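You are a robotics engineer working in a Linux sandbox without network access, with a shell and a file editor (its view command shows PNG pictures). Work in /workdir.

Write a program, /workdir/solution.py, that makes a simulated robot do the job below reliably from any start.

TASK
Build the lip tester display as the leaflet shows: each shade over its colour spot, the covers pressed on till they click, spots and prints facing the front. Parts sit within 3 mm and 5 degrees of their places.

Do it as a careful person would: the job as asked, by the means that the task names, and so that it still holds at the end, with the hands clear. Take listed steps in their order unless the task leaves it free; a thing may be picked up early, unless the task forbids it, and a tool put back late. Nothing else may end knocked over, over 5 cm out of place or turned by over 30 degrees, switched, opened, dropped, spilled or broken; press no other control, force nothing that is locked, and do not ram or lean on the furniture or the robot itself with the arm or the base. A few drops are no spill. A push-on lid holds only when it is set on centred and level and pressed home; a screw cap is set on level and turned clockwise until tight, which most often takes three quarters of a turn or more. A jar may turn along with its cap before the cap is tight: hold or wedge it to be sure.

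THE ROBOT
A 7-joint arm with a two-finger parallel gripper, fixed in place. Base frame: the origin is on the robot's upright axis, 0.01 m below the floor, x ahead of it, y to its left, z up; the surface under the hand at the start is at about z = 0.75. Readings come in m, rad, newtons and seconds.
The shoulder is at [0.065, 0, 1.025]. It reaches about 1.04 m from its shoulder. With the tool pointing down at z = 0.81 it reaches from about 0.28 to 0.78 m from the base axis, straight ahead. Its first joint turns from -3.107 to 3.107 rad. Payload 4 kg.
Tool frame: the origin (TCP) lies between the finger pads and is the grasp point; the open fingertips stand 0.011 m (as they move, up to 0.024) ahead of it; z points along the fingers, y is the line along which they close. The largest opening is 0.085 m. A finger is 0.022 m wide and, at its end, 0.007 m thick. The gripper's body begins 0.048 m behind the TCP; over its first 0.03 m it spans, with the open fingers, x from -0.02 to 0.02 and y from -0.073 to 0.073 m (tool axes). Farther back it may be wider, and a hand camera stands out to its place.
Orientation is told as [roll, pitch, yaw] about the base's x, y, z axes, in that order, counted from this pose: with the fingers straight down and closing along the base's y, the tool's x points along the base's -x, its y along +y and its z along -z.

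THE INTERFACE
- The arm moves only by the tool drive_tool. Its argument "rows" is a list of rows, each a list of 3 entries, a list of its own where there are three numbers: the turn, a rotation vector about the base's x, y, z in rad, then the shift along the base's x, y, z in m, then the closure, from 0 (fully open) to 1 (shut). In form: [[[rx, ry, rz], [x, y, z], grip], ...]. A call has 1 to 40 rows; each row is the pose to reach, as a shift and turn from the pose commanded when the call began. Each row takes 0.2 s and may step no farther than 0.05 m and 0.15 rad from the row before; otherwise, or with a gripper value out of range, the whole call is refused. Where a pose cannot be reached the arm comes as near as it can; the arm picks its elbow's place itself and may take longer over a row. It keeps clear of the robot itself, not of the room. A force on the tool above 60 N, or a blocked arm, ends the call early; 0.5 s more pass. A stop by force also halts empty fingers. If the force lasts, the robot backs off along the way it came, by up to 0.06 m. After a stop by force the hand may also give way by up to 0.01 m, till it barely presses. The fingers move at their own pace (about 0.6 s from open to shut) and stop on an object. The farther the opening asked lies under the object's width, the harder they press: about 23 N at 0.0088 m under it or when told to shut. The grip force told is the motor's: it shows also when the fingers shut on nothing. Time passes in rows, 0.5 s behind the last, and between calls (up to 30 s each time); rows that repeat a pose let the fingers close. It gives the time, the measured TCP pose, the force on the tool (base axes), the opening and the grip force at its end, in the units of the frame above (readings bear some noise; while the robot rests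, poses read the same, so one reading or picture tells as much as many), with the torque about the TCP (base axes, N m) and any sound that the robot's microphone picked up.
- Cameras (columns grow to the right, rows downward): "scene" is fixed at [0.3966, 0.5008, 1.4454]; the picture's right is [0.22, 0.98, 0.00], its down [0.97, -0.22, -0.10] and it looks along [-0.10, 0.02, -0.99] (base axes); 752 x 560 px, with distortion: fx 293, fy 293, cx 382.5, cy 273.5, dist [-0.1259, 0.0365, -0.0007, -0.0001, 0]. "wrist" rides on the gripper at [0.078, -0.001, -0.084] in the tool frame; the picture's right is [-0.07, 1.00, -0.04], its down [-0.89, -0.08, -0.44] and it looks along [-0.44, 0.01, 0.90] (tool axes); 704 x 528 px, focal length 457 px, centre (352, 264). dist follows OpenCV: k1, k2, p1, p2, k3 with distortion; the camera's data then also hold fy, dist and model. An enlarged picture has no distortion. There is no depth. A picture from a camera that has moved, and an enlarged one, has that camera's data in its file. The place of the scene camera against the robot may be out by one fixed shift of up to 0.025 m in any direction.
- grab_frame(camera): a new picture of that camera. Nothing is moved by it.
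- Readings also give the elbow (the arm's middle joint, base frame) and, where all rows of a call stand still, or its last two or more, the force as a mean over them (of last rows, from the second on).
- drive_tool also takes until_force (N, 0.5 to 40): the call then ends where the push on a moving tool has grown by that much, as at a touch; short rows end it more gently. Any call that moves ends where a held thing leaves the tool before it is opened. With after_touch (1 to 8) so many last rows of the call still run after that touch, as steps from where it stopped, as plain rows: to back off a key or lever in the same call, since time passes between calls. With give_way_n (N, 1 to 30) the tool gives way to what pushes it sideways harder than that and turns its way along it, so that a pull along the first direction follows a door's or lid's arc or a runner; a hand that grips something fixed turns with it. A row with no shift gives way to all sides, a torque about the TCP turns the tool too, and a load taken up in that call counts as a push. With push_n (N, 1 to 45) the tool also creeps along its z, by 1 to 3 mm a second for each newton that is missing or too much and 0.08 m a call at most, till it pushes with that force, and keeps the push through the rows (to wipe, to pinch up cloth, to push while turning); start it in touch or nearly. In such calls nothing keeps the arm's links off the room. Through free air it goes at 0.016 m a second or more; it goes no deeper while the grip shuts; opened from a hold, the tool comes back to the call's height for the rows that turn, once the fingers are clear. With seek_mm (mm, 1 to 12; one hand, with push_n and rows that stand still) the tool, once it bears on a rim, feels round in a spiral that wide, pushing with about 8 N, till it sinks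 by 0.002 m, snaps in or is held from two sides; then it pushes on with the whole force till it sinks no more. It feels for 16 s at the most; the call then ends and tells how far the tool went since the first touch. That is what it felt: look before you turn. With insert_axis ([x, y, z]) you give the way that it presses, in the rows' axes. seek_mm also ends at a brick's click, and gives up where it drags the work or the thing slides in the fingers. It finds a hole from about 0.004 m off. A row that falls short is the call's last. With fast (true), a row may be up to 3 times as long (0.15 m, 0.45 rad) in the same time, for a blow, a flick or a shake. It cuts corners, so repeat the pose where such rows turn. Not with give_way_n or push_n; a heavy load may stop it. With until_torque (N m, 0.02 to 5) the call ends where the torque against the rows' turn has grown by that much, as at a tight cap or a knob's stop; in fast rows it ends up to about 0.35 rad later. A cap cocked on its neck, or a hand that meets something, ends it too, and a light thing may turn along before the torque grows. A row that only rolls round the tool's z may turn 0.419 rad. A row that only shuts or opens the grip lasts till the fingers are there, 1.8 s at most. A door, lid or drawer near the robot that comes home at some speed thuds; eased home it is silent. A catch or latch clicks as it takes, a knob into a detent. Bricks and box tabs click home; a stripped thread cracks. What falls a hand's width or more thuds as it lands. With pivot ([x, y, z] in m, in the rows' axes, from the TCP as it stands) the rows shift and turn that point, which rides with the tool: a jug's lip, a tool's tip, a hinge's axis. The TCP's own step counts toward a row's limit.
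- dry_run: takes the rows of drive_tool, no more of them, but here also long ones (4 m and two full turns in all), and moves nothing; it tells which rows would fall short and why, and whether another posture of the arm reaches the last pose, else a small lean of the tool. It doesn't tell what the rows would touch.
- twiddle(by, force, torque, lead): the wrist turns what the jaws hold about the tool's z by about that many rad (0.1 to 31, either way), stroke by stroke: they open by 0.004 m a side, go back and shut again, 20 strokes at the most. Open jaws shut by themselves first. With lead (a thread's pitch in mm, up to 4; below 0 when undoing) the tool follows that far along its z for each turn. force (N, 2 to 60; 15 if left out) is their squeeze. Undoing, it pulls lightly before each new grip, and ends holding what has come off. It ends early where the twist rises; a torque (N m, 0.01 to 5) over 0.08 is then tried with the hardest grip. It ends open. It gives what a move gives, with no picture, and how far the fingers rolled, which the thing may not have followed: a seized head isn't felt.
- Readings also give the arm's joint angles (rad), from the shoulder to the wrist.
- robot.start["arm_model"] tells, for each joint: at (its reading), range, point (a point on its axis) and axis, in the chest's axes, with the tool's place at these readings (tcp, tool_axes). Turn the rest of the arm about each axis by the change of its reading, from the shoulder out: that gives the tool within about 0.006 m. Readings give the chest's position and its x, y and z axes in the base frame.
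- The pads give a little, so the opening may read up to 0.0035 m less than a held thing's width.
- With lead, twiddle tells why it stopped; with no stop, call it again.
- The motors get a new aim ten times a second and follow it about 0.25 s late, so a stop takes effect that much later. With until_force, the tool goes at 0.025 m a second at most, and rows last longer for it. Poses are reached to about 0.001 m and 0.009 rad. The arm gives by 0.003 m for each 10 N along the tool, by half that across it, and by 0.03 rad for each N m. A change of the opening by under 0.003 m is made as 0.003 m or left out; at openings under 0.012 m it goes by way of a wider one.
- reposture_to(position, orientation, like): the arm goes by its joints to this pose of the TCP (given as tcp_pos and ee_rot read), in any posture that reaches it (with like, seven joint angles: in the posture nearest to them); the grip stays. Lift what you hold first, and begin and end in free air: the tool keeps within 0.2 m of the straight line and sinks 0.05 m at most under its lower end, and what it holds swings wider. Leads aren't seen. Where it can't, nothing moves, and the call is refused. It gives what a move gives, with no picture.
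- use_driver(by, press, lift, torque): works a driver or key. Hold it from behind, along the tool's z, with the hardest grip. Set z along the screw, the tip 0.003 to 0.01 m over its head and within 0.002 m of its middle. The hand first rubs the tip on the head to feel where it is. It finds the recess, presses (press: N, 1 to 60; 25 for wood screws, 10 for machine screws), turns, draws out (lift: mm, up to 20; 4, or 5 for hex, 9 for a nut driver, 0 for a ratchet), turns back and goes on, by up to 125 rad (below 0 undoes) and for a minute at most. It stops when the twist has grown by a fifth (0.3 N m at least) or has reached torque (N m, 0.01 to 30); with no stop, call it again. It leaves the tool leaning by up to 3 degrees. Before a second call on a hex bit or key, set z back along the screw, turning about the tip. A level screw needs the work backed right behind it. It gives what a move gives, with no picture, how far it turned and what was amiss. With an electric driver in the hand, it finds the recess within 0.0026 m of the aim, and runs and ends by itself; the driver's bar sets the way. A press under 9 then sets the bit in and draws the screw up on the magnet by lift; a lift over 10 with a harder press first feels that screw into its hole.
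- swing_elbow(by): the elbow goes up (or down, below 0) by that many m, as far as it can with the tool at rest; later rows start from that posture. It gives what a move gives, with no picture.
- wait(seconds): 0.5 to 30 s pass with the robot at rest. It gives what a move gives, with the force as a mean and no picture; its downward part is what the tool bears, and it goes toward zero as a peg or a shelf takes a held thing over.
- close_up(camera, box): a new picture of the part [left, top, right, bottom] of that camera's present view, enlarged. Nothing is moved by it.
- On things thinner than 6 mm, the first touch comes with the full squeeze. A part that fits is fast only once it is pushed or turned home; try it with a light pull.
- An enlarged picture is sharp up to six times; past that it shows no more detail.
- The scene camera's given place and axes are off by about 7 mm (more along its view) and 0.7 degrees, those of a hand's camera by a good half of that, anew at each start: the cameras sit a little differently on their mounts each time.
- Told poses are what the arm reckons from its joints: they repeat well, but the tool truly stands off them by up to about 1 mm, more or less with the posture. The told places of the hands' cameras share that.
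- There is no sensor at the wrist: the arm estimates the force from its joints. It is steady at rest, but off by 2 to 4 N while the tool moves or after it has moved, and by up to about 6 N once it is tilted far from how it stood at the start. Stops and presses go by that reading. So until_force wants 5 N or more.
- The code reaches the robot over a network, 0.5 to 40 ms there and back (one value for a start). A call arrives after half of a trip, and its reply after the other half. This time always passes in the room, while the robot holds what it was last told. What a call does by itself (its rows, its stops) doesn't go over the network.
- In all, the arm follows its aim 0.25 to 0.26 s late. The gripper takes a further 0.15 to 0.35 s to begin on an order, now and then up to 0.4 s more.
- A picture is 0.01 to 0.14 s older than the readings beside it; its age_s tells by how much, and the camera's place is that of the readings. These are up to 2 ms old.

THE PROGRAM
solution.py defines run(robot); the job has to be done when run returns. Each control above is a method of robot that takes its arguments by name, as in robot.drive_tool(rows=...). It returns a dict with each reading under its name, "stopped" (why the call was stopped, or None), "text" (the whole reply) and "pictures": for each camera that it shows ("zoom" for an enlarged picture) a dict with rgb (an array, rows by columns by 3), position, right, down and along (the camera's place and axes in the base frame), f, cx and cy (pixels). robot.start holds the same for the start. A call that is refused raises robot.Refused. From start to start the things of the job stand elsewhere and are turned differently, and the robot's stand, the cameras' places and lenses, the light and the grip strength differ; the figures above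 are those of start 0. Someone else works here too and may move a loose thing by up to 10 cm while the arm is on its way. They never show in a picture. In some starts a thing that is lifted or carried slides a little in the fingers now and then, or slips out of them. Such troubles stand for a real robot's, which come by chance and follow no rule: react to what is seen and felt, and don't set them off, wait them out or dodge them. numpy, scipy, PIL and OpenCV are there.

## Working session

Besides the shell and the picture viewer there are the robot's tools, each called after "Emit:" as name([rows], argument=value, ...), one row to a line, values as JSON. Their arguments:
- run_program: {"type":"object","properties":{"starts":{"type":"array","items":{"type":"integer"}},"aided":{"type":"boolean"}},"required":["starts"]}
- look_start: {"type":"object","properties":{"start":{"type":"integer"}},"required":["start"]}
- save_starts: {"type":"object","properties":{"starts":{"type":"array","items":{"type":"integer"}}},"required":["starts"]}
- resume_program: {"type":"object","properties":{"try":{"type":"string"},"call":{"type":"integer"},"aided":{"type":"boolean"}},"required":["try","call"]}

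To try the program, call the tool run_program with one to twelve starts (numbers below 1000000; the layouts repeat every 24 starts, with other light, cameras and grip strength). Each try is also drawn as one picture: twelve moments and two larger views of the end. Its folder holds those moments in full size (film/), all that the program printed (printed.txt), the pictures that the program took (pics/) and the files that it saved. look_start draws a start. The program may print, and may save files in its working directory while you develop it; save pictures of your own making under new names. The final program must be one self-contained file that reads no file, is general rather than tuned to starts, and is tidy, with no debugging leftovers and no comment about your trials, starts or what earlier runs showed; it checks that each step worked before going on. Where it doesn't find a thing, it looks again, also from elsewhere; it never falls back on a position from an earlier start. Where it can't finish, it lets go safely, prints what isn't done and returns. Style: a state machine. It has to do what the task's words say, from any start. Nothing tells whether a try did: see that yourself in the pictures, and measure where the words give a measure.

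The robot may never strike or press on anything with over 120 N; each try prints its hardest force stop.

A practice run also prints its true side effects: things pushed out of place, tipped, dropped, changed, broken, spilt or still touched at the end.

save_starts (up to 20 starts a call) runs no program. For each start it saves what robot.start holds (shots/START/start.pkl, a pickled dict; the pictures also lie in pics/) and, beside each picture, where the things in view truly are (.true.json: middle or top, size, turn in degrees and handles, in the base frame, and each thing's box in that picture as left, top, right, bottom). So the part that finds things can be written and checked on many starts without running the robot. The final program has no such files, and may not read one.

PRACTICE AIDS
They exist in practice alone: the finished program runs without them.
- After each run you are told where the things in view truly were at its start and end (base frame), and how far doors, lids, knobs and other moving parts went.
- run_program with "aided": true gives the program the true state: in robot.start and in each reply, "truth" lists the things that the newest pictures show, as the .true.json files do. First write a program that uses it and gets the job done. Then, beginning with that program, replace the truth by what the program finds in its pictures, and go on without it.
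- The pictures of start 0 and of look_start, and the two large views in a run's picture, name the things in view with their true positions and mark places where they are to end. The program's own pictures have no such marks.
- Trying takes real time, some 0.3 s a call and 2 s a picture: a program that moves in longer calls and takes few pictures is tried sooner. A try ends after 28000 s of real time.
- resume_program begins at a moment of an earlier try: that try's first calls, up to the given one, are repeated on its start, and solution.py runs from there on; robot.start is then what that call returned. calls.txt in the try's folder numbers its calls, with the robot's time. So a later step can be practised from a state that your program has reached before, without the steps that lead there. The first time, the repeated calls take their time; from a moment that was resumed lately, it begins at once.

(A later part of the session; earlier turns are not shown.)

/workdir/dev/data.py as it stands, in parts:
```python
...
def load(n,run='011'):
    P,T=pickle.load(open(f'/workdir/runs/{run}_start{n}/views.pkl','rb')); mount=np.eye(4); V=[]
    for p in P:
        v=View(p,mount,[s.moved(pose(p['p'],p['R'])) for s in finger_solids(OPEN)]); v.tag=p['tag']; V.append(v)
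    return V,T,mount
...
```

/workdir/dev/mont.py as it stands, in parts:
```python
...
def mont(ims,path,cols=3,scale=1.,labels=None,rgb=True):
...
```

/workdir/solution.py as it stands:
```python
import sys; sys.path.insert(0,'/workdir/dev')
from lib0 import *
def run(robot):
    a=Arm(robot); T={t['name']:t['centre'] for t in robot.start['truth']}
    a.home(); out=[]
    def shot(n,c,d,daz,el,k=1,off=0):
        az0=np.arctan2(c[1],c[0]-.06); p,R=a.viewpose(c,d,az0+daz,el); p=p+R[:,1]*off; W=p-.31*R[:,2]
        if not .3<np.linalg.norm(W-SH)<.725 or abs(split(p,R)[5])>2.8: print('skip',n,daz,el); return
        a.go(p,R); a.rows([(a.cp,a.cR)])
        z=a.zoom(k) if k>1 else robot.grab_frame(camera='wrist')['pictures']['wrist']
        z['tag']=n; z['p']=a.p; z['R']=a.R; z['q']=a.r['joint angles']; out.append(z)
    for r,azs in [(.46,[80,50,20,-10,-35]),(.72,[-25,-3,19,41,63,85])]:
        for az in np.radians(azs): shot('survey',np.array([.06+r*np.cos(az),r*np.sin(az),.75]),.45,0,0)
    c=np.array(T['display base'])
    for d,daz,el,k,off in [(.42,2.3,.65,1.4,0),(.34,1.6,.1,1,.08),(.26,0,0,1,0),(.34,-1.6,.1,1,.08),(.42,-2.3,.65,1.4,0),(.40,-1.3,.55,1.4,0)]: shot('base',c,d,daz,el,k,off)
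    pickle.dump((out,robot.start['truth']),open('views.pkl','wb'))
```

```bash
cd /workdir && cat build.py && cat src/10_head.py src/20_kit.py
```

```text
"""python3 build.py [debug|none] : joins src/*.py; 'debug' appends dev/debug_tail.py"""
import glob, sys
text = '\n\n'.join(open(f).read().rstrip('\n') + '\n' for f in sorted(glob.glob('/workdir/src/*.py')))
open('/workdir/dev/sol.py', 'w').write(text)
mode = sys.argv[1] if len(sys.argv) > 1 else 'final'
if mode != 'none':
    open('/workdir/solution.py', 'w').write(text + ('' if mode == 'final' else '\n\n' + open(f'/workdir/dev/{mode}_tail.py').read()))
"""Builds the lip tester display.

The wrist camera finds the parts by fitting edge models of the kit, a planner chooses grasps that are in reach
and clear of everything seen, and each part is felt into its seat. A state machine runs the leaflet's steps.
Lengths are in metres, except in the kit's drawings, which are in millimetres at nominal size.
Poses are 4 x 4 matrices in the base frame.
"""
import itertools

import cv2
import numpy as np
from scipy.optimize import linear_sum_assignment
from scipy.spatial.transform import Rotation

X, Y, Z = np.eye(3)
MM = 0.001


class Trouble(Exception):
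    """A step did not work out."""


# ---------------------------------------------------------------- geometry

def unit(v):
    v = np.asarray(v, float)
    return v / np.maximum(np.linalg.norm(v, axis=-1, keepdims=True), 1e-12)


def wrap(angle):
    return (angle + np.pi) % (2 * np.pi) - np.pi


def heading(v):
    return np.arctan2(v[1], v[0])


def level(angle):
    """The level unit vector with this heading."""
    return np.array([np.cos(angle), np.sin(angle), 0.0])


def between(a, b):
    return np.arccos(np.clip(unit(a) @ unit(b), -1, 1))


def turn(rotvec):
    return cv2.Rodrigues(np.asarray(rotvec, float))[0]


def rotvec_of(matrix):
    return Rotation.from_matrix(matrix[:3, :3]).as_rotvec()


def pose(position=(0, 0, 0), axes=np.eye(3)):
    result = np.eye(4)
    result[:3, :3], result[:3, 3] = axes, position
    return result


def inverse(frame):
    return pose(-frame[:3, :3].T @ frame[:3, 3], frame[:3, :3].T)


def apply(frame, points):
    return np.asarray(points, float) @ frame[:3, :3].T + frame[:3, 3]


def shifted(frame, shift):
    return pose(frame[:3, 3] + shift, frame[:3, :3])


def turned(frame, rotvec, pivot):
    rotation = turn(rotvec)
    return pose(pivot + rotation @ (frame[:3, 3] - pivot), rotation @ frame[:3, :3])


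def swing(a, b):
    """The smallest rotation vector that takes direction a to direction b."""
    return unit(np.cross(a, b)) * between(a, b)


def apart(a, b):
    """Distance and angle between two poses."""
    cosine = (np.sum(a[:3, :3] * b[:3, :3]) - 1) / 2
    return np.linalg.norm(a[:3, 3] - b[:3, 3]), np.arccos(np.clip(cosine, -1, 1))


class Solid:
    """A box, or a cylinder about its own z."""

    def __init__(self, frame, half, round_=False):
        self.frame, self.half, self.round = frame, np.asarray(half, float), round_
        self.centre, self.radius = frame[:3, 3], np.linalg.norm(half)

    def moved(self, frame):
        return Solid(frame @ self.frame, self.half, self.round)

    def distance(self, points):
        """Signed distance of points from the surface."""
        q = np.abs((points - self.centre) @ self.frame[:3, :3])
        if self.round:
            q = np.stack([np.hypot(q[..., 0], q[..., 1]), q[..., 2]], -1) - self.half[1:]
        else:
            q = q - self.half
        return np.linalg.norm(np.maximum(q, 0), axis=-1) + np.minimum(q.max(-1), 0)

    def hides(self, points, eye, grow):
        """Which points have this solid, grown by a margin, between them and the eye."""
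        half = self.half + grow
        start = (points - self.centre) @ self.frame[:3, :3]
        way = (eye - points) @ self.frame[:3, :3] + 1e-12
        a, b = (-half - start) / way, (half - start) / way
        enter, leave = np.minimum(a, b), np.maximum(a, b)
        if self.round:
            square = (way[:, :2] ** 2).sum(1)
            middle = -(start[:, :2] * way[:, :2]).sum(1) / square
            spread = middle ** 2 - ((start[:, :2] ** 2).sum(1) - half[0] ** 2) / square
            spread = np.sign(spread) * np.sqrt(np.abs(spread))
            enter[:, 0], leave[:, 0] = middle - spread, middle + spread
        return np.maximum(enter.max(1), 0) < np.minimum(leave.min(1), 1)

    def surface(self, step):
        """Points all over the surface, about a step apart."""
        axes = [np.linspace(-1, 1, int(np.ceil(2 * h / step)) + 1) for h in self.half]
        grid = np.stack(np.meshgrid(*axes), -1).reshape(-1, 3)
        grid = grid[np.abs(grid).max(1) == 1]
        if self.round:
            grid[:, :2] = unit(grid[:, :2]) * np.abs(grid[:, :2]).max(1, keepdims=True)
        return apply(self.frame, grid * self.half)


def box(x, y, z, round_=False):
    """A solid from its spans in mm; a single number stands for a span to both sides."""
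    spans = np.array([(-s, s) if np.isscalar(s) else sorted(s) for s in (x, y, z)], float) * MM
    return Solid(pose(spans.mean(1)), (spans[:, 1] - spans[:, 0]) / 2, round_)


def rod(radius, low, high):
    return box(radius, radius, (low, high), True)
# ---------------------------------------------------------------- the kit
# Each part has its origin in the middle of its foot, z up and its front toward -y.
# Edges are rows of a point and the edge's direction there.

def line(a, b, count):
    a, b = np.array(a, float), np.array(b, float)
    share = (np.arange(count)[:, None] + 1) / (count + 1)
    return np.hstack([(a + share * (b - a)) * MM, np.tile(unit(b - a), (count, 1))])


def outline(corners, step):
    pairs = zip(corners, corners[1:])
    return np.vstack([line(a, b, max(1, round(np.linalg.norm(np.subtract(a, b)) / step))) for a, b in pairs])


def rectangle(width, depth, z, step, x=0.0, y=0.0):
    signs = [(-1, -1), (1, -1), (1, 1), (-1, 1), (-1, -1)]
    return outline([(x + i * width / 2, y + j * depth / 2, z) for i, j in signs], step)


def circle(radius, z, count, x=0.0, y=0.0):
    angle = np.arange(count) * 2 * np.pi / count
    cos, sin = np.cos(angle), np.sin(angle)
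    return np.c_[(x + radius * cos) * MM, (y + radius * sin) * MM, np.full(count, z * MM), -sin, cos, 0 * angle]


def card_edges(width, thickness, height, step):
    sides = [line((i * width / 2, j * thickness / 2, 22), (i * width / 2, j * thickness / 2, height), 6)
             for i in (-1, 1) for j in (-1, 1)]
    return [rectangle(width, thickness, height, step)] + sides


class Kind:
    """The drawing of one kind of thing. Tubes are (radius, low, high) of round parts and give their silhouettes."""

    def __init__(self, name, edges, solids, tubes=()):
        self.name, self.edges, self.solids, self.tubes = name, np.vstack(edges), solids, tubes
        self.height = max(s.centre[2] + s.half[2] for s in solids)
        self.skin = np.vstack([s.surface(0.006 if s.radius < 0.07 else 0.01) for s in solids])


POCKETS = (-60, -20, 20, 60)
TRAY_POCKETS = (-63, -21, 21, 63)
PANEL_PROFILE = [(-45, 22), (-45, 36), (-33, 36), (-33, 46), (-17, 46), (-17, 36), (-2, 36), (-2, 76), (13.5, 76),
                 (13.5, 86), (29.5, 86), (29.5, 76), (45, 76), (45, 22)]

BASE = Kind('display base',
            [rectangle(230, 154, 24, 6), rectangle(9.6, 92, 24, 12, 95, 10), rectangle(9.6, 92, 24, 12, -95, 10),
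             rectangle(164, 7.5, 24, 16, 0, 67), rectangle(123.5, 6.7, 24, 16, -40, -61.3),
             circle(15.2, 24, 20, 61.6, -54.6)],
            [box(115, 77, (0, 24))])
PANEL = Kind('side panel',
             [outline([(x, y, z) for y, z in PANEL_PROFILE], 5) for x in (-4, 4)]
             + [line((-4, y, z), (4, y, z), 3) for y, z in ((-45, 36), (-2, 76), (45, 76))],
             [box(4, 45, (0, 36)), box(4, (-2, 45), (30, 76)), box(4, (-33, -17), (30, 47)),
              box(4, (13.5, 29.5), (70, 87))])
LIPSTICK_BAR, GLOSS_BAR = (
    Kind(name,
         [rectangle(216, 38, 18, 6)] + [rectangle(9.1, 17.2, 18, 5, x) for x in (-95, 95)]
         + [circle(radius, 18, 12, x) for x in POCKETS],
         [box(108, 19, (0, 18))])
    for name, radius in (('lipstick bar', 11.4), ('gloss bar', 10.2)))
HEADER = Kind('header card', card_edges(160, 5, 200, 8), [box(80, 2.5, (0, 200))])
STRIP = Kind('price strip', card_edges(120, 4, 38, 6), [box(60, 2, (0, 38))])
LIPSTICK = Kind('lipstick',
                [circle(10.2, 0.5, 16), circle(10.4, 28, 24), circle(7, 48, 16), circle(2, 67, 4)],
                [rod(10.5, 0, 28), rod(7, 27, 48), rod(5.7, 47, 60), rod(2.5, 59, 67)],
                [(10.5, 0, 28), (7, 28, 48), (5.7, 48, 58)])
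GLOSS = Kind('lip gloss', [circle(9, 0.5, 12), circle(9, 52, 16), circle(9, 81.3, 24)], [rod(9, 0, 81.5)],
             [(9, 0, 82)])
COVER = Kind('cover', [circle(10.4, 0, 12), circle(10.5, 42, 12), circle(10.5, 45.3, 24)], [rod(10.5, 0, 45.5)],
             [(10.4, 0, 45)])
CUP = Kind('wand cup', [circle(13.7, 0.5, 16), circle(13.9, 49.7, 24), circle(11, 50, 20)],
           [rod(14, 0, 50), rod(9, 49, 63)], [(14, 0, 50)])
RACK = Kind('panel rack', [rectangle(190, 147, 26, 6)], [box(95, 73.5, (0, 26))])
TRAY = Kind('tester tray', [rectangle(173, 172, 14, 8)] + [circle(11.4, 14, 12, x, 2.5) for x in TRAY_POCKETS],
            [box(86.5, 86, (0, 14))])


class Part:
    """A thing on the table and where it is believed to be."""

    def __init__(self, kind, frame, scale):
        self.kind, self.frame, self.scale = kind, frame, scale
        self.match = 0.0
        self.colour = None

    def at(self, frame):
        return Part(self.kind, frame, self.scale)

    def point(self, *place):
        """Where a place of the drawing is."""
        return apply(self.frame, np.array(place, float) * MM * self.scale)

    def seat(self, x, y, z, yaw=0.0):
        """The pose of something that stands at a place of the drawing."""
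        return pose(self.point(x, y, z), self.frame[:3, :3] @ turn(Z * yaw))

    @property
    def centre(self):
        return self.point(0, 0, self.kind.height / MM / 2)

    @property
    def axis(self):
        return self.frame[:3, 2]

    @property
    def upright(self):
        return self.axis[2] > 0.9

    def solids(self):
        return [Solid(self.frame @ pose(s.centre * self.scale), s.half * self.scale, s.round)
                for s in self.kind.solids]

    def skin(self):
        return apply(self.frame, self.kind.skin * self.scale)

    def edges(self, eye):
        """Edge points and directions in the part's own frame, with the silhouettes that this eye sees."""
        edges = [self.kind.edges]
        eye = apply(inverse(self.frame), eye) / self.scale
        for radius, low, high in self.kind.tubes:
            ratio = radius * MM / max(np.hypot(eye[0], eye[1]), 1e-9)
            if ratio < 0.3:
                for side in (-1, 1):
                    rim = level(heading(eye) + side * np.arccos(ratio)) * radius
                    edges.append(line(rim + Z * low, rim + Z * high, round((high - low) / 5)))
        edges = np.vstack(edges)
        return edges[:, :3], edges[:, 3:]


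# ---------------------------------------------------------------- the hand

OPEN = 0.085


def tip_reach(gap):
    """How far the fingertips stand ahead of the TCP at this opening."""
    return np.sqrt(0.057 ** 2 - (gap / 2 - 0.006) ** 2) - 0.0327


def finger_solids(gap):
    g, t = gap / 2 / MM, tip_reach(gap) / MM
    blocks = [(11, g, g + 7.5, t - 38, t), (8, g + 7, g + 13, t - 40, t - 6), (14, g + 2, g + 32, t - 58, t - 40),
              (19.5, g + 2, g + 14, t - 58, t - 38), (19.5, g / 2 + 4, g / 2 + 48, -62, t - 58)]
    return [box(x, (side * inner, side * outer), (back, front))
            for x, inner, outer, back, front in blocks for side in (-1, 1)]


HAND_BODY = [box(19.5, 68, (-100, -66)), box(30, 42, (-110, -72)), rod(41, -340, -108), box((60, 102), 22, (-135, -88)),
             box((38, 70), 10, (-142, -115)), box((38, 86), 47, (-180, -145)), box((-54, -28), 20, (-130, -90))]
```

```bash
cd /workdir && cat src/30_vision.py && cat dev/data.py dev/t5.py dev/mont.py
```

```text
# ---------------------------------------------------------------- pictures

class View:
    """A picture of the wrist camera. The mount is the correction of the camera's told pose, shared by all views."""

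    def __init__(self, picture, mount, blockers=()):
        axes = np.array([picture['right'], picture['down'], picture['along']]).T
        self.told = pose(picture['position'], turn(rotvec_of(axes)))
        self.mount, self.blockers = mount, list(blockers)
        self.focal, self.middle = picture['f'], np.array([picture['cx'], picture['cy']]) - 0.5
        self.rgb = np.asarray(picture['rgb'])
        self.size = np.array(self.rgb.shape[1::-1])
        self.tones = cv2.GaussianBlur(np.sqrt(self.rgb.astype(np.float32) + 6) * 16, (0, 0), 0.7)
        self.grain = np.median(np.linalg.norm(self.tones[::4, 2::4] - self.tones[::4, :-2:4], axis=2)) / 2

    @property
    def frame(self):
        return self.told @ self.mount

    @property
    def eye(self):
        return self.frame[:3, 3]

    def project(self, points):
        local = apply(inverse(self.frame), points)
        return local[..., :2] / np.maximum(local[..., 2:], 1e-3) * self.focal + self.middle

    def rays(self, pixels):
        return unit(np.c_[(pixels - self.middle) / self.focal, np.ones(len(pixels))] @ self.frame[:3, :3].T)

    def frames(self, points, border=4):
        pixels = self.project(points)
        return np.all((pixels > border) & (pixels < self.size - 1 - border), -1)

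    def sees(self, points, solids=(), own=()):
        """Which points are in the picture and hidden by nothing known."""
        return self.frames(points) & in_sight(points, self.eye, [(own, -0.0007), (solids, 0), (self.blockers, 0.003)])

    def colours(self, points):
        pixels = self.project(points).astype(np.float32).reshape(-1, points.shape[-2], 2)
        found = cv2.remap(self.rgb, pixels, None, cv2.INTER_LINEAR, borderMode=cv2.BORDER_REPLICATE)
        return found.reshape(points.shape).astype(float)

    def edges_near(self, points, directions, reach):
        """Looks across each model edge. Gives the pixels found, the normals, the offsets and the strengths."""
        pixels = self.project(points)
        along = unit(self.project(points + directions * 1e-4) - pixels)
        across = along[:, ::-1] * [-1, 1]
        span = int(np.ceil(max(2.5, reach * self.focal / np.linalg.norm(points.mean(0) - self.eye))))
        steps = np.arange(-span - 2, span + 3)
        grid = (pixels[:, None, None] + steps[:, None] * across[:, None, None]
                + np.arange(-2, 3)[:, None, None] * along[:, None, None]).astype(np.float32)
        patch = cv2.remap(self.tones, grid.reshape(-1, len(steps), 2), None, cv2.INTER_LINEAR,
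                          borderMode=cv2.BORDER_REPLICATE).reshape(len(points), 5, len(steps), 3)
        profile = patch.mean(1)
        slope = np.linalg.norm(profile[:, 2:] - profile[:, :-2], axis=2) / 2
        askew = np.linalg.norm(patch[:, 3] - patch[:, 1], axis=2)[:, 2:-2] / 2
        here = slope[:, 1:-1]
        peaks = np.where((here >= slope[:, :-2]) & (here >= slope[:, 2:]) & (askew < 0.5 * here + self.grain), here, 0)
        best = (np.sqrt(peaks) * np.exp(-0.5 * (steps[2:-2] / span) ** 2)).argmax(1)
        rows = np.arange(len(points))
        before, top, after = (slope[rows, best + k] for k in range(3))
        offset = steps[best + 2] + np.clip((before - after) / np.minimum(before - 2 * top + after, -1e-6) / 2, -0.5, 0.5)
        return pixels + offset[:, None] * across, across, offset, peaks[rows, best] / (1.2 + 1.5 * self.grain)

    def from_above(self, corner, cell, size):
        """The picture laid on the level plane through the corner of a grid, and where it is valid."""
        local = inverse(self.frame)
        plane = np.c_[local[:3, 0] * cell, local[:3, 1] * cell, apply(local, corner)]
        warp = np.array([[self.focal, 0, self.middle[0]], [0, self.focal, self.middle[1]], [0, 0, 1]]) @ plane
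        valid = np.zeros(self.rgb.shape[:2], np.uint8)
        valid[4:-4, 4:-4] = 1
        for solid in self.blockers:
            corners = Solid(solid.frame, solid.half + 0.003).surface(1.0)
            if apply(local, corners)[:, 2].min() > 0.005:
                cv2.fillConvexPoly(valid, cv2.convexHull(self.project(corners).astype(np.int32)), 0)
        blur = 0.4 * cell * self.focal / (self.eye[2] - corner[2])
        tones = cv2.GaussianBlur(self.tones, (0, 0), blur) if blur > 0.5 else self.tones
        flags = cv2.INTER_LINEAR | cv2.WARP_INVERSE_MAP
        return cv2.warpPerspective(tones, warp, size, flags=flags), cv2.warpPerspective(valid, warp, size, flags=flags)


def in_sight(points, eye, groups):
    """Which points the eye can see past groups of (solids, margin)."""
    clear = np.ones(len(points), bool)
    middle = points.mean(0)
    spread, way = np.linalg.norm(points - middle, axis=1).max(), unit(eye - middle)
    for solids, margin in groups:
        for solid in solids:
            offset = solid.centre - middle
            if offset @ offset - (offset @ way) ** 2 < (solid.radius + spread + 0.004) ** 2:
                clear &= ~solid.hides(points, eye, margin)
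    return clear


def freedom(shifts=(), turns=()):
    """The ways in which a fit may move a part, each as long as it is likely to be."""
    return np.array([np.r_[v, 0, 0, 0] for v in shifts] + [np.r_[0, 0, 0, v] for v in turns])


def resting(part, slack=0.005, rise=0.0003, lean=0.0):
    """The freedom of a part that rests on something."""
    return freedom([X * slack, Y * slack, Z * rise], [Z * slack / np.ptp(part.kind.skin) * 3, X * lean, Y * lean])


def edge_equations(part, view, points, directions, reach):
    """For each edge found: its place, the gradient and size of its miss, and its weight."""
    places = apply(part.frame, points * part.scale)
    pixels, across, _, strength = view.edges_near(places, directions @ part.frame[:3, :3].T, reach)
    normals = unit(np.cross(view.rays(pixels), view.rays(pixels + across[:, ::-1] * [-1, 1])))
    noise = np.hypot(0.0003, 0.7 * np.linalg.norm(places.mean(0) - view.eye) / view.focal)
    weight = np.clip(strength - 0.8, 0, 1) * min(1.0, 30 / len(points)) / noise ** 2
    return places, normals, ((places - view.eye) * normals).sum(1), weight


def visible_edges(part, views, solids):
    found, own = [], part.solids()
    for view in views:
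        points, directions = part.edges(view.eye)
        places = apply(part.frame, points * part.scale)
        if view.frames(places).sum() >= 8:
            seen = view.sees(places, solids, own)
            if seen.sum() >= 8:
                found.append((view, points[seen], directions[seen]))
    return found


def agreement(part, sightings):
    """The share of the part's visible edges that the pictures bear out."""
    marks = [np.zeros(4)]
    for view, points, directions in sightings:
        places = apply(part.frame, points * part.scale)
        _, _, offset, strength = view.edges_near(places, directions @ part.frame[:3, :3].T, 0.001)
        near = np.abs(offset) < max(1.2, 0.0011 * view.focal / np.linalg.norm(places.mean(0) - view.eye))
        marks.append(near * np.clip(strength - 0.5, 0, 1))
    return np.concatenate(marks).mean()


def fit(part, views, ways, solids=(), reach=0.004, sizing=0.0, mounting=0.0):
    """Moves a part until its edges lie on those in the pictures, and notes how well they then agree.

    With sizing its scale is fitted too, with mounting the camera's mount.
    """
    total = np.zeros(len(ways) + 7)
    reaches = [r for r in (0.016, 0.012, 0.008, 0.006, 0.004, 0.003, 0.002, 0.0015, 0.001) if r <= reach]
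    sightings = visible_edges(part, views, solids)
    for span in reaches if sightings else ():
        rows, misses, weights, centre = [], [], [], part.centre
        for view, points, directions in sightings:
            places, normals, miss, weight = edge_equations(part, view, points, directions, span)
            camera = view.frame[:3, :3]
            rows.append(np.c_[np.c_[normals, np.cross(places - centre, normals)] @ ways.T,
                              ((places - part.frame[:3, 3]) * normals).sum(1) * sizing,
                              -normals @ camera * 0.004 * mounting,
                              -np.cross(places - view.eye, normals) @ camera * 0.008 * mounting])
            misses.append(miss)
            weights.append(weight)
        rows, misses, weights = np.vstack(rows), np.concatenate(misses), np.concatenate(weights)
        step = np.zeros(len(total))
        for softness in (1.0, 0.6, 0.4, 0.4):
            trust = weights / (1 + ((misses + rows @ step) / (softness * span)) ** 2) ** 2
            step = -np.linalg.solve((rows.T * trust) @ rows + np.eye(len(total)), (rows.T * trust) @ misses + total)
        total += step
        motion = step[:-7] @ ways
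        part.frame = shifted(turned(part.frame, motion[3:], centre), motion[:3])
        part.scale *= 1 + step[-7] * sizing
        if mounting:
            views[0].mount[:] = views[0].mount @ pose(step[-6:-3] * 0.004 * mounting, turn(step[-3:] * 0.008 * mounting))
    part.match = agreement(part, visible_edges(part, views, solids) if reach > 0.002 else sightings)
    return part


class Chart:
    """The directions of edges on level planes, averaged over views, in which parts are searched by template."""

    def __init__(self, views, low, high, cell):
        self.views, self.low, self.cell = views, np.array(low[:2], float), cell
        self.size = tuple(int(n) for n in np.ceil((np.array(high[:2]) - self.low) / cell))
        self.layers = {}

    def layer(self, height):
        key = round(height / 0.002)
        if key not in self.layers:
            total, count = 0, 0
            for view in self.views:
                tones, valid = view.from_above(np.r_[self.low, height], self.cell, self.size)
                dx, dy = (cv2.Sobel(tones, cv2.CV_32F, i, 1 - i, scale=1 / 8) for i in (1, 0))
                xx, yy, xy = (np.einsum('ijk,ijk->ij', a, b) for a, b in ((dx, dx), (dy, dy), (dx, dy)))
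                valid = cv2.erode(valid, np.ones((3, 3))).astype(np.float32)
                total = total + np.dstack([xx - yy, 2 * xy]) * (valid / (xx + yy + (3 + view.grain) ** 2))[..., None]
                count = count + valid
            self.layers[key] = (total / (count + 0.3)[..., None]).astype(np.float32)
        return self.layers[key]

    def search(self, part, yaws, count):
        """The best places for a part, given at x = y = 0, as copies of it that are shifted and turned about z."""
        points, directions = part.edges(Z * 100)
        places, directions = apply(part.frame, points * part.scale), directions @ part.frame[:3, :3].T
        if part.upright:
            keep = (np.abs(directions[:, 2]) < 0.1) & (points[:, 2] > 0.005)
        else:
            keep = np.abs(directions[:, 2]) < 0.8
            places[:, 2] = part.centre[2]
        places, directions = places[keep], directions[keep]
        half = int(np.linalg.norm(places[:, :2], axis=1).max() / self.cell) + 2
        heights = places[:, 2].round(4)
        layers = {h: cv2.copyMakeBorder(self.layer(h), *[half] * 4, cv2.BORDER_CONSTANT) for h in set(heights)}
        best, best_yaw = np.zeros(self.size[::-1], np.float32), np.zeros(self.size[::-1])
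        for yaw in yaws:
            cells = np.round((places @ turn(Z * yaw).T)[:, :2] / self.cell).astype(int) + half
            angle = 2 * (np.arctan2(directions[:, 1], directions[:, 0]) + yaw)
            score = 0
            for height, layer in layers.items():
                template, mine = np.zeros((2 * half + 1, 2 * half + 1, 2), np.float32), heights == height
                np.add.at(template, (cells[mine, 1], cells[mine, 0]), -np.c_[np.cos(angle), np.sin(angle)][mine])
                score = score + cv2.matchTemplate(layer, template / len(places), cv2.TM_CCORR)
            best_yaw[score > best] = yaw
            best = np.maximum(best, score)
        found = []
        for _ in range(count):
            _, score, _, (i, j) = cv2.minMaxLoc(best)
            if score <= 0:
                break
            place = np.r_[self.low + np.array([i, j]) * self.cell, 0]
            found.append(part.at(pose(place, turn(Z * best_yaw[j, i])) @ part.frame))
            found[-1].match = score
            cv2.circle(best, (i, j), int(0.012 / self.cell), 0, -1)
        return found
from sol import *
import pickle,time,sys
from mont import mont
np.set_printoptions(precision=2,suppress=True,linewidth=170)
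def load(n,run='011'):
    P,T=pickle.load(open(f'/workdir/runs/{run}_start{n}/views.pkl','rb')); mount=np.eye(4); V=[]
    for p in P:
        v=View(p,mount,[s.moved(pose(p['p'],p['R'])) for s in finger_solids(OPEN)]); v.tag=p['tag']; V.append(v)
    return V,T,mount
def err(part,T,name):
    t=min([t for t in T if t['name']==name],key=lambda t:np.linalg.norm(t['centre']-part.centre))
    return np.r_[(part.centre-t['centre'])*1e3,np.degrees(wrap(heading(part.frame[:3,0])-np.radians(t['yaw'])))].round(1)
def draw(v,parts,solids=(),im=None):
    im=v.rgb.copy() if im is None else im
    for p in parts:
        for _,pts,_ in visible_edges(p,[v],solids):
            for u in v.project(apply(p.frame,pts*p.scale)): cv2.circle(im,(int(u[0]*16),int(u[1]*16)),10,(0,255,0),-1,cv2.LINE_AA,4)
    return im
def crop(v,p,size=128,w=.1,dots=False):
    u=v.project(p.centre); k=size/(w*v.focal/np.linalg.norm(v.eye-p.centre))
    im=cv2.warpAffine(v.rgb,np.array([[k,0,size/2-k*u[0]],[0,k,size/2-k*u[1]]]),(size,size),flags=cv2.INTER_CUBIC)
    if dots:
        for _,pts,_ in visible_edges(p,[v],()):
            for q in (v.project(apply(p.frame,pts*p.scale))-u)*k+size/2: cv2.circle(im,(int(q[0]*16),int(q[1]*16)),8,(0,255,0),-1,cv2.LINE_AA,4)
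    return im
from data import *
out={}
for n in range(24,36):
    V,T,mount=load(n); S=[v for v in V if v.tag=='survey']; t0=time.time()
    ch=Chart(S,(-.2,-.45),(1.,1.),.004); C=[]
    for s in (.94,.98,1.02,1.06): C+=ch.search(Part(BASE,pose(Z*.742),s),np.radians(np.arange(0,360,3)),1)
    b=max(C,key=lambda p:p.match); m0=b.match
    b=max([fit(b.at(b.seat(0,0,0,y)),S,resting(b,.01,.01),reach=.008,sizing=.03) for y in (0,np.pi)],key=lambda p:p.match); m1=b.match
    fit(b,V,resting(b,.01,.01),reach=.012,sizing=.03,mounting=1); fit(b,V,resting(b,.01,.01),reach=.003,sizing=.03,mounting=1)
    z=b.frame[2,3]; s=b.scale
    print(n,'base %.2f %.2f %.2f'%(m0,m1,b.match),err(b,T,'display base'),'len %.1f'%(s*230),T[0]['size'][0],mount[:3,3]*1e3,rotvec_of(mount)*1e3,'grain %.1f'%V[0].grain,'%.1fs'%(time.time()-t0)); t0=time.time()
    ch=Chart(S,(-.2,-.45),(1.,1.),.003); L=[b]; txt=''
    for k,rng in ((RACK,180),(TRAY,180),(LIPSTICK_BAR,180)):
        C=ch.search(Part(k,pose(Z*z),s),np.radians(np.arange(0,rng,2)),4); m=[c.match for c in C]
        for c in C: fit(c,V,resting(c))
        txt+=f' {k.name[-4:]} {np.array(m)} {np.array([c.match for c in C])}'; C.sort(key=lambda c:-c.match); L+=C[:2 if k is LIPSTICK_BAR else 1]
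    print('   ',txt,'%.1fs'%(time.time()-t0))
    out[n]=(mount,[(p.kind.name,p.frame) for p in L],s)
pickle.dump(out,open('big.pkl','wb'))
import cv2,numpy as np
def mont(ims,path,cols=3,scale=1.,labels=None,rgb=True):
    h=max(i.shape[0] for i in ims); w=max(i.shape[1] for i in ims); out=[]
    for k,i in enumerate(ims):
        if i.ndim==2: i=np.dstack([i]*3)
        c=np.zeros((h,w,3),np.uint8); c[:i.shape[0],:i.shape[1]]=i[:,:,::-1] if rgb else i
        c=cv2.resize(c,None,fx=scale,fy=scale,interpolation=cv2.INTER_AREA) if scale!=1 else c
        if labels is not None: cv2.putText(c,str(labels[k]),(4,16),0,.55,(0,0,0),3); cv2.putText(c,str(labels[k]),(4,16),0,.55,(0,255,255),1)
        out.append(c)
    while len(out)%cols: out.append(np.zeros_like(out[0]))
    cv2.imwrite(path,np.vstack([np.hstack(out[i:i+cols]) for i in range(0,len(out),cols)]))
```

```bash
cd /workdir && cat dev/lib0.py solution.py && cat dev/exp0.py && ls runs shots/0 shots/0/pics
```

```text
import time, pickle, os
import numpy as np, cv2
from scipy.spatial.transform import Rotation as Rot
DOWN=np.diag([-1.,1.,-1.]); SH=np.array([.06,0,1.025])
def rv(v): return Rot.from_rotvec(v).as_matrix()
def rz(a): return rv([0,0,a])
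def unit(v): v=np.asarray(v,float); return v/np.linalg.norm(v)
def wrap(a): return (a+np.pi)%(2*np.pi)-np.pi
def split(p,R):
    az=np.arctan2(p[1]-SH[1],p[0]-SH[0]); r=np.hypot(p[1]-SH[1],p[0]-SH[0])
    L=rz(-az)@R; ax=np.cross([0,0,-1],L[:,2]); s=np.linalg.norm(ax)
    lean=ax/s*np.arctan2(s,-L[2,2]) if s>1e-9 else np.zeros(3)
    x=rv(-lean)@L[:,0]
    return np.array([az,r,p[2],lean[0],lean[1],np.arctan2(x[1],x[0])])
def join(c):
    return np.array([SH[0]+c[1]*np.cos(c[0]),SH[1]+c[1]*np.sin(c[0]),c[2]]), rz(c[0])@rv([c[3],c[4],0])@rz(c[5]+np.pi)@DOWN
class Arm:
    def __init__(s,robot):
        s.robot=robot; s.grip=0. if robot.start['finger_gap']>.08 else 1.; s.take(robot.start); s.cp,s.cR=s.p.copy(),s.R.copy()
        w=(robot.start.get('pictures') or {}).get('wrist') or robot.grab_frame(camera='wrist')['pictures']['wrist']
        s.camR=s.R.T@np.array([w['right'],w['down'],w['along']]).T; s.camp=s.R.T@(w['position']-s.p); s.w=w
    def take(s,r):
        s.r=r; s.p=np.array(r['tcp_pos']); s.R=Rot.from_euler('xyz',r['ee_rot']).as_matrix()@DOWN; return r
    def rows(s,poses,**kw):
        for i in range(0,len(poses),40):
            part=poses[i:i+40]
            rows=[[Rot.from_matrix(R@s.cR.T).as_rotvec().tolist(),(p-s.cp).tolist(),s.grip] for p,R in part]
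            r=s.take(s.robot.drive_tool(rows=rows,**kw))
            s.cp,s.cR=part[-1]
            extra=[l for l in r['text'].split('\n') if l.split(':')[0] not in ('time_s','tcp_pos','ee_rot','contact_force','torque','finger_gap','gripper_force','joint angles','elbow','chest position','chest axes',"joints allow a turn about the tool's z of")]
            extra=[e for e in extra if not e.startswith('mean force')]
            if extra: print('   >>',extra,[k for k in r if 'sound' in k or 'hear' in k])
            if r['stopped'] or 'push_n' in kw or np.linalg.norm(s.p-s.cp)>.012:
                s.cp,s.cR=s.p.copy(),s.R.copy(); break
        return r
    def go(s,p,R,**kw):
        a,b=split(s.cp,s.cR),split(p,R); n=1
        while True:
            P=[join(a+(b-a)*i/n) for i in range(n+1)]
            if all(np.linalg.norm(P[i][0]-P[i+1][0])<.045 and Rot.from_matrix(P[i][1]@P[i+1][1].T).magnitude()<.14 for i in range(n)): break
            n+=1
        return s.rows(P[1:],**kw)
    def shift(s,d,step=.03,**kw):
        d=np.array(d,float); n=max(1,int(np.ceil(np.linalg.norm(d)/step)))
        return s.rows([(s.cp+d*(i+1)/n,s.cR) for i in range(n)],**kw)
    def setgrip(s,g):
        s.grip=float(g); return s.rows([(s.cp,s.cR)])
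    def home(s):
        az=np.clip(split(s.p,s.R)[0],0,1.2); p,R=join([az,.45,1.1,0,0,0])
        r=s.take(s.robot.reposture_to(position=p.tolist(),orientation=Rot.from_matrix(R@DOWN).as_euler('xyz').tolist(),like=[az,.33,0,1.3,0,1.5,0]))
        s.cp,s.cR=p,R; return r
    def viewpose(s,target,dist,az,el):
        "camera sits in direction az (from target), el off vertical"
        u=np.array([np.cos(az),np.sin(az),0]); back=u*np.sin(el)+np.array([0,0,np.cos(el)])
        along=-back; right=np.array([u[1],-u[0],0]); C=np.array([right,np.cross(along,right),along]).T
        R=C@s.camR.T; U,_,V=np.linalg.svd(R); R=U@V
        return np.array(target)+back*dist-R@s.camp,R
    def zoom(s,k,c=(352,264),cam='wrist'):
        return s.robot.close_up(camera=cam,box=[c[0]-352/k,c[1]-264/k,c[0]+352/k,c[1]+264/k])['pictures']['zoom']
    def say(s,tag=''):
        r=s.r; print(tag,'t',r['time_s'],'err',np.round((s.p-s.cp)*1e3,1),'p',r['tcp_pos'],'F',r['contact_force'],'gap',r['finger_gap'],r['gripper_force'],r['stopped'])
import sys; sys.path.insert(0,'/workdir/dev')
from lib0 import *
def run(robot):
    a=Arm(robot); T={t['name']:t['centre'] for t in robot.start['truth']}
    a.home(); out=[]
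    def shot(n,c,d,daz,el,k=1,off=0):
        az0=np.arctan2(c[1],c[0]-.06); p,R=a.viewpose(c,d,az0+daz,el); p=p+R[:,1]*off; W=p-.31*R[:,2]
        if not .3<np.linalg.norm(W-SH)<.725 or abs(split(p,R)[5])>2.8: print('skip',n,daz,el); return
        a.go(p,R); a.rows([(a.cp,a.cR)])
        z=a.zoom(k) if k>1 else robot.grab_frame(camera='wrist')['pictures']['wrist']
        z['tag']=n; z['p']=a.p; z['R']=a.R; z['q']=a.r['joint angles']; out.append(z)
    for r,azs in [(.46,[80,50,20,-10,-35]),(.72,[-25,-3,19,41,63,85])]:
        for az in np.radians(azs): shot('survey',np.array([.06+r*np.cos(az),r*np.sin(az),.75]),.45,0,0)
    c=np.array(T['display base'])
    for d,daz,el,k,off in [(.42,2.3,.65,1.4,0),(.34,1.6,.1,1,.08),(.26,0,0,1,0),(.34,-1.6,.1,1,.08),(.42,-2.3,.65,1.4,0),(.40,-1.3,.55,1.4,0)]: shot('base',c,d,daz,el,k,off)
    pickle.dump((out,robot.start['truth']),open('views.pkl','wb'))
from vis0 import *
from lib0 import *
mt=np.load('/workdir/dev/mt18.npy'); S=.9875e-3; Z=.7497
B=np.array([.4619,.3145,Z]); BY=-1.276; RB=rz(BY); UP=np.array([0,0,1.])
def tool(y,z):
    z=unit(z); y=unit(y); return np.array([np.cross(y,z),y,z]).T
def gap(w): return 1-w/.085
def scene(a,p,k=25):
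    sc=pickle.load(open('/workdir/shots/18/start.pkl','rb'))['pictures']['scene']; q=p-sc['position']; x=np.array([q@sc['right'],q@sc['down'],q@sc['along']])
    u=cv2.projectPoints(x[None],np.zeros(3),np.zeros(3),np.array([[sc['f'],0,sc['cx']],[0,sc['fy'],sc['cy']],[0,0,1]]),sc['dist'])[0][0,0]
    a.robot.close_up(camera='scene',box=[u[0]-k*1.34,u[1]-k,u[0]+k*1.34,u[1]+k])
def move(a,name,p0,R0,p1,R1,gp,gy,gz,w,rim,ahead=.02,press=10):
    best=None
    for sg in(1,-1):
        G=tool(np.array(gy)*sg,gz); g=np.array(gp)*S-G[:,2]*ahead
        c=max(abs(split(p+R@g,R@G)[5]) for p,R in((p0,R0),(p1,R1)))
        if best is None or c<best[0]: best=c,g,G
    _,g,G=best; pa,Ra,pb,Rb=p0+R0@g,R0@G,p1+R1@g,R1@G
    a.grip=gap(w+.012); a.go(np.r_[a.cp[:2],.97],a.cR); a.go(np.r_[pa[:2],.97],Ra); a.go(pa,Ra); a.setgrip(1); a.say(name+' grip'); a.robot.grab_frame(camera='wrist')
    a.shift(UP*.03,.01); a.go(np.r_[pa[:2],.97],Ra); a.go(np.r_[pb[:2],.97],Rb); a.go(pb+UP*(rim+.006),Rb); a.say(name+' over'); a.robot.grab_frame(camera='wrist')
    a.shift(-UP*(rim+.016),.002,until_force=press); a.say(name+' down %.1f'%((a.p[2]-pb[2])*1e3))
    if a.p[2]-pb[2]>.005 and name!='cover':
        a.rows([(a.cp,a.cR)]*2,push_n=12,seek_mm=4,insert_axis=[0,0,-1]); a.say(name+' seek %.1f'%((a.p[2]-pb[2])*1e3)); print((a.p-pb)@RB*1e3)
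    if name=='cover':
        for i in range(6): a.shift(-UP*.002,.002); a.say('  press %.1f'%((a.p[2]-pb[2])*1e3))
        a.cp=a.cp; a.shift(UP*.008)
    scene(a,a.p,35); a.setgrip(gap(w+.007)); a.shift(UP*.06,.02)
runs:
003_start2
005_start18
006_start18
007_start18
008_start19
009_start18
010_start18
011_start24
011_start25
011_start26
011_start27
011_start28
011_start29
011_start30
011_start31
011_start32
011_start33
011_start34
011_start35

shots/0:
pics
start.pkl

shots/0/pics:
000_scene.json
000_scene.png
000_scene.true.json
000_wrist.json
000_wrist.png
000_wrist.true.json
```

View /workdir/start0/pics/000_scene.png

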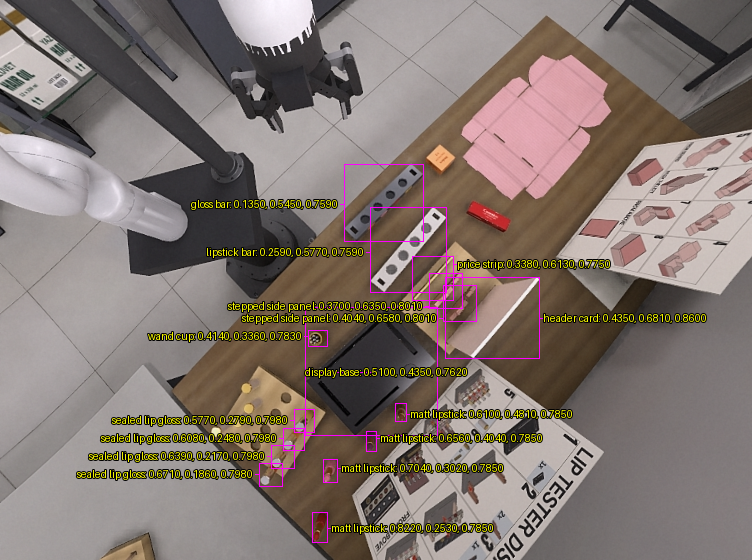

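```bash
cd /workdir/dev && cat > t6.py <<'E'
from data import *
n=int(sys.argv[1])
V,T,m=load(n)
mont([v.rgb for v in V if v.tag=='survey'],'/tmp/a.png',4,.7,list(range(20)))
for t in T: print(t['name'],np.round(t['centre'],4),t['size'],t['yaw'],{k:v for k,v in t.items() if k not in('name','centre','size','yaw','boxes','box')})
E
python3 t6.py 24
```

```text
display base [0.51 0.43 0.76] [0.241, 0.162, 0.025] 121.0 {'tilt': 0, 'foot_top_z': [0.75, 0.775]}
stepped side panel [0.4  0.66 0.8 ] [0.008, 0.094, 0.092] -145.0 {'tilt': 0, 'foot_top_z': [0.755, 0.847]}
stepped side panel [0.37 0.64 0.8 ] [0.008, 0.094, 0.092] -145.0 {'tilt': 0, 'foot_top_z': [0.755, 0.847]}
lipstick bar [0.26 0.58 0.76] [0.227, 0.04, 0.019] 128.0 {'tilt': 0, 'foot_top_z': [0.75, 0.769]}
gloss bar [0.13 0.55 0.76] [0.227, 0.04, 0.019] 124.0 {'tilt': 0, 'foot_top_z': [0.75, 0.769]}
header card [0.43 0.68 0.86] [0.168, 0.005, 0.21] 125.0 {'tilt': 0, 'foot_top_z': [0.755, 0.965]}
price strip [0.34 0.61 0.78] [0.126, 0.004, 0.04] -55.0 {'tilt': 0, 'foot_top_z': [0.755, 0.795]}
matt lipstick [0.82 0.25 0.79] [0.022, 0.022, 0.07] 54.0 {'tilt': 0, 'foot_top_z': [0.75, 0.82]}
matt lipstick [0.7  0.3  0.79] [0.022, 0.022, 0.07] -123.0 {'tilt': 0, 'foot_top_z': [0.75, 0.82]}
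matt lipstick [0.61 0.48 0.79] [0.022, 0.022, 0.07] -76.0 {'tilt': 0, 'foot_top_z': [0.75, 0.82]}
matt lipstick [0.66 0.4  0.79] [0.022, 0.022, 0.07] -149.0 {'tilt': 0, 'foot_top_z': [0.75, 0.82]}
sealed lip gloss [0.61 0.25 0.8 ] [0.019, 0.019, 0.086] -54.0 {'tilt': 0, 'foot_top_z': [0.755, 0.841]}
sealed lip gloss [0.64 0.22 0.8 ] [0.019, 0.019, 0.086] -14.0 {'tilt': 0, 'foot_top_z': [0.755, 0.841]}
sealed lip gloss [0.67 0.19 0.8 ] [0.019, 0.019, 0.086] -74.0 {'tilt': 0, 'foot_top_z': [0.755, 0.841]}
sealed lip gloss [0.58 0.28 0.8 ] [0.019, 0.019, 0.086] -83.0 {'tilt': 0, 'foot_top_z': [0.755, 0.841]}
wand cup [0.41 0.34 0.78] [0.029, 0.029, 0.066] 60.0 {'tilt': 0, 'foot_top_z': [0.75, 0.816]}
```

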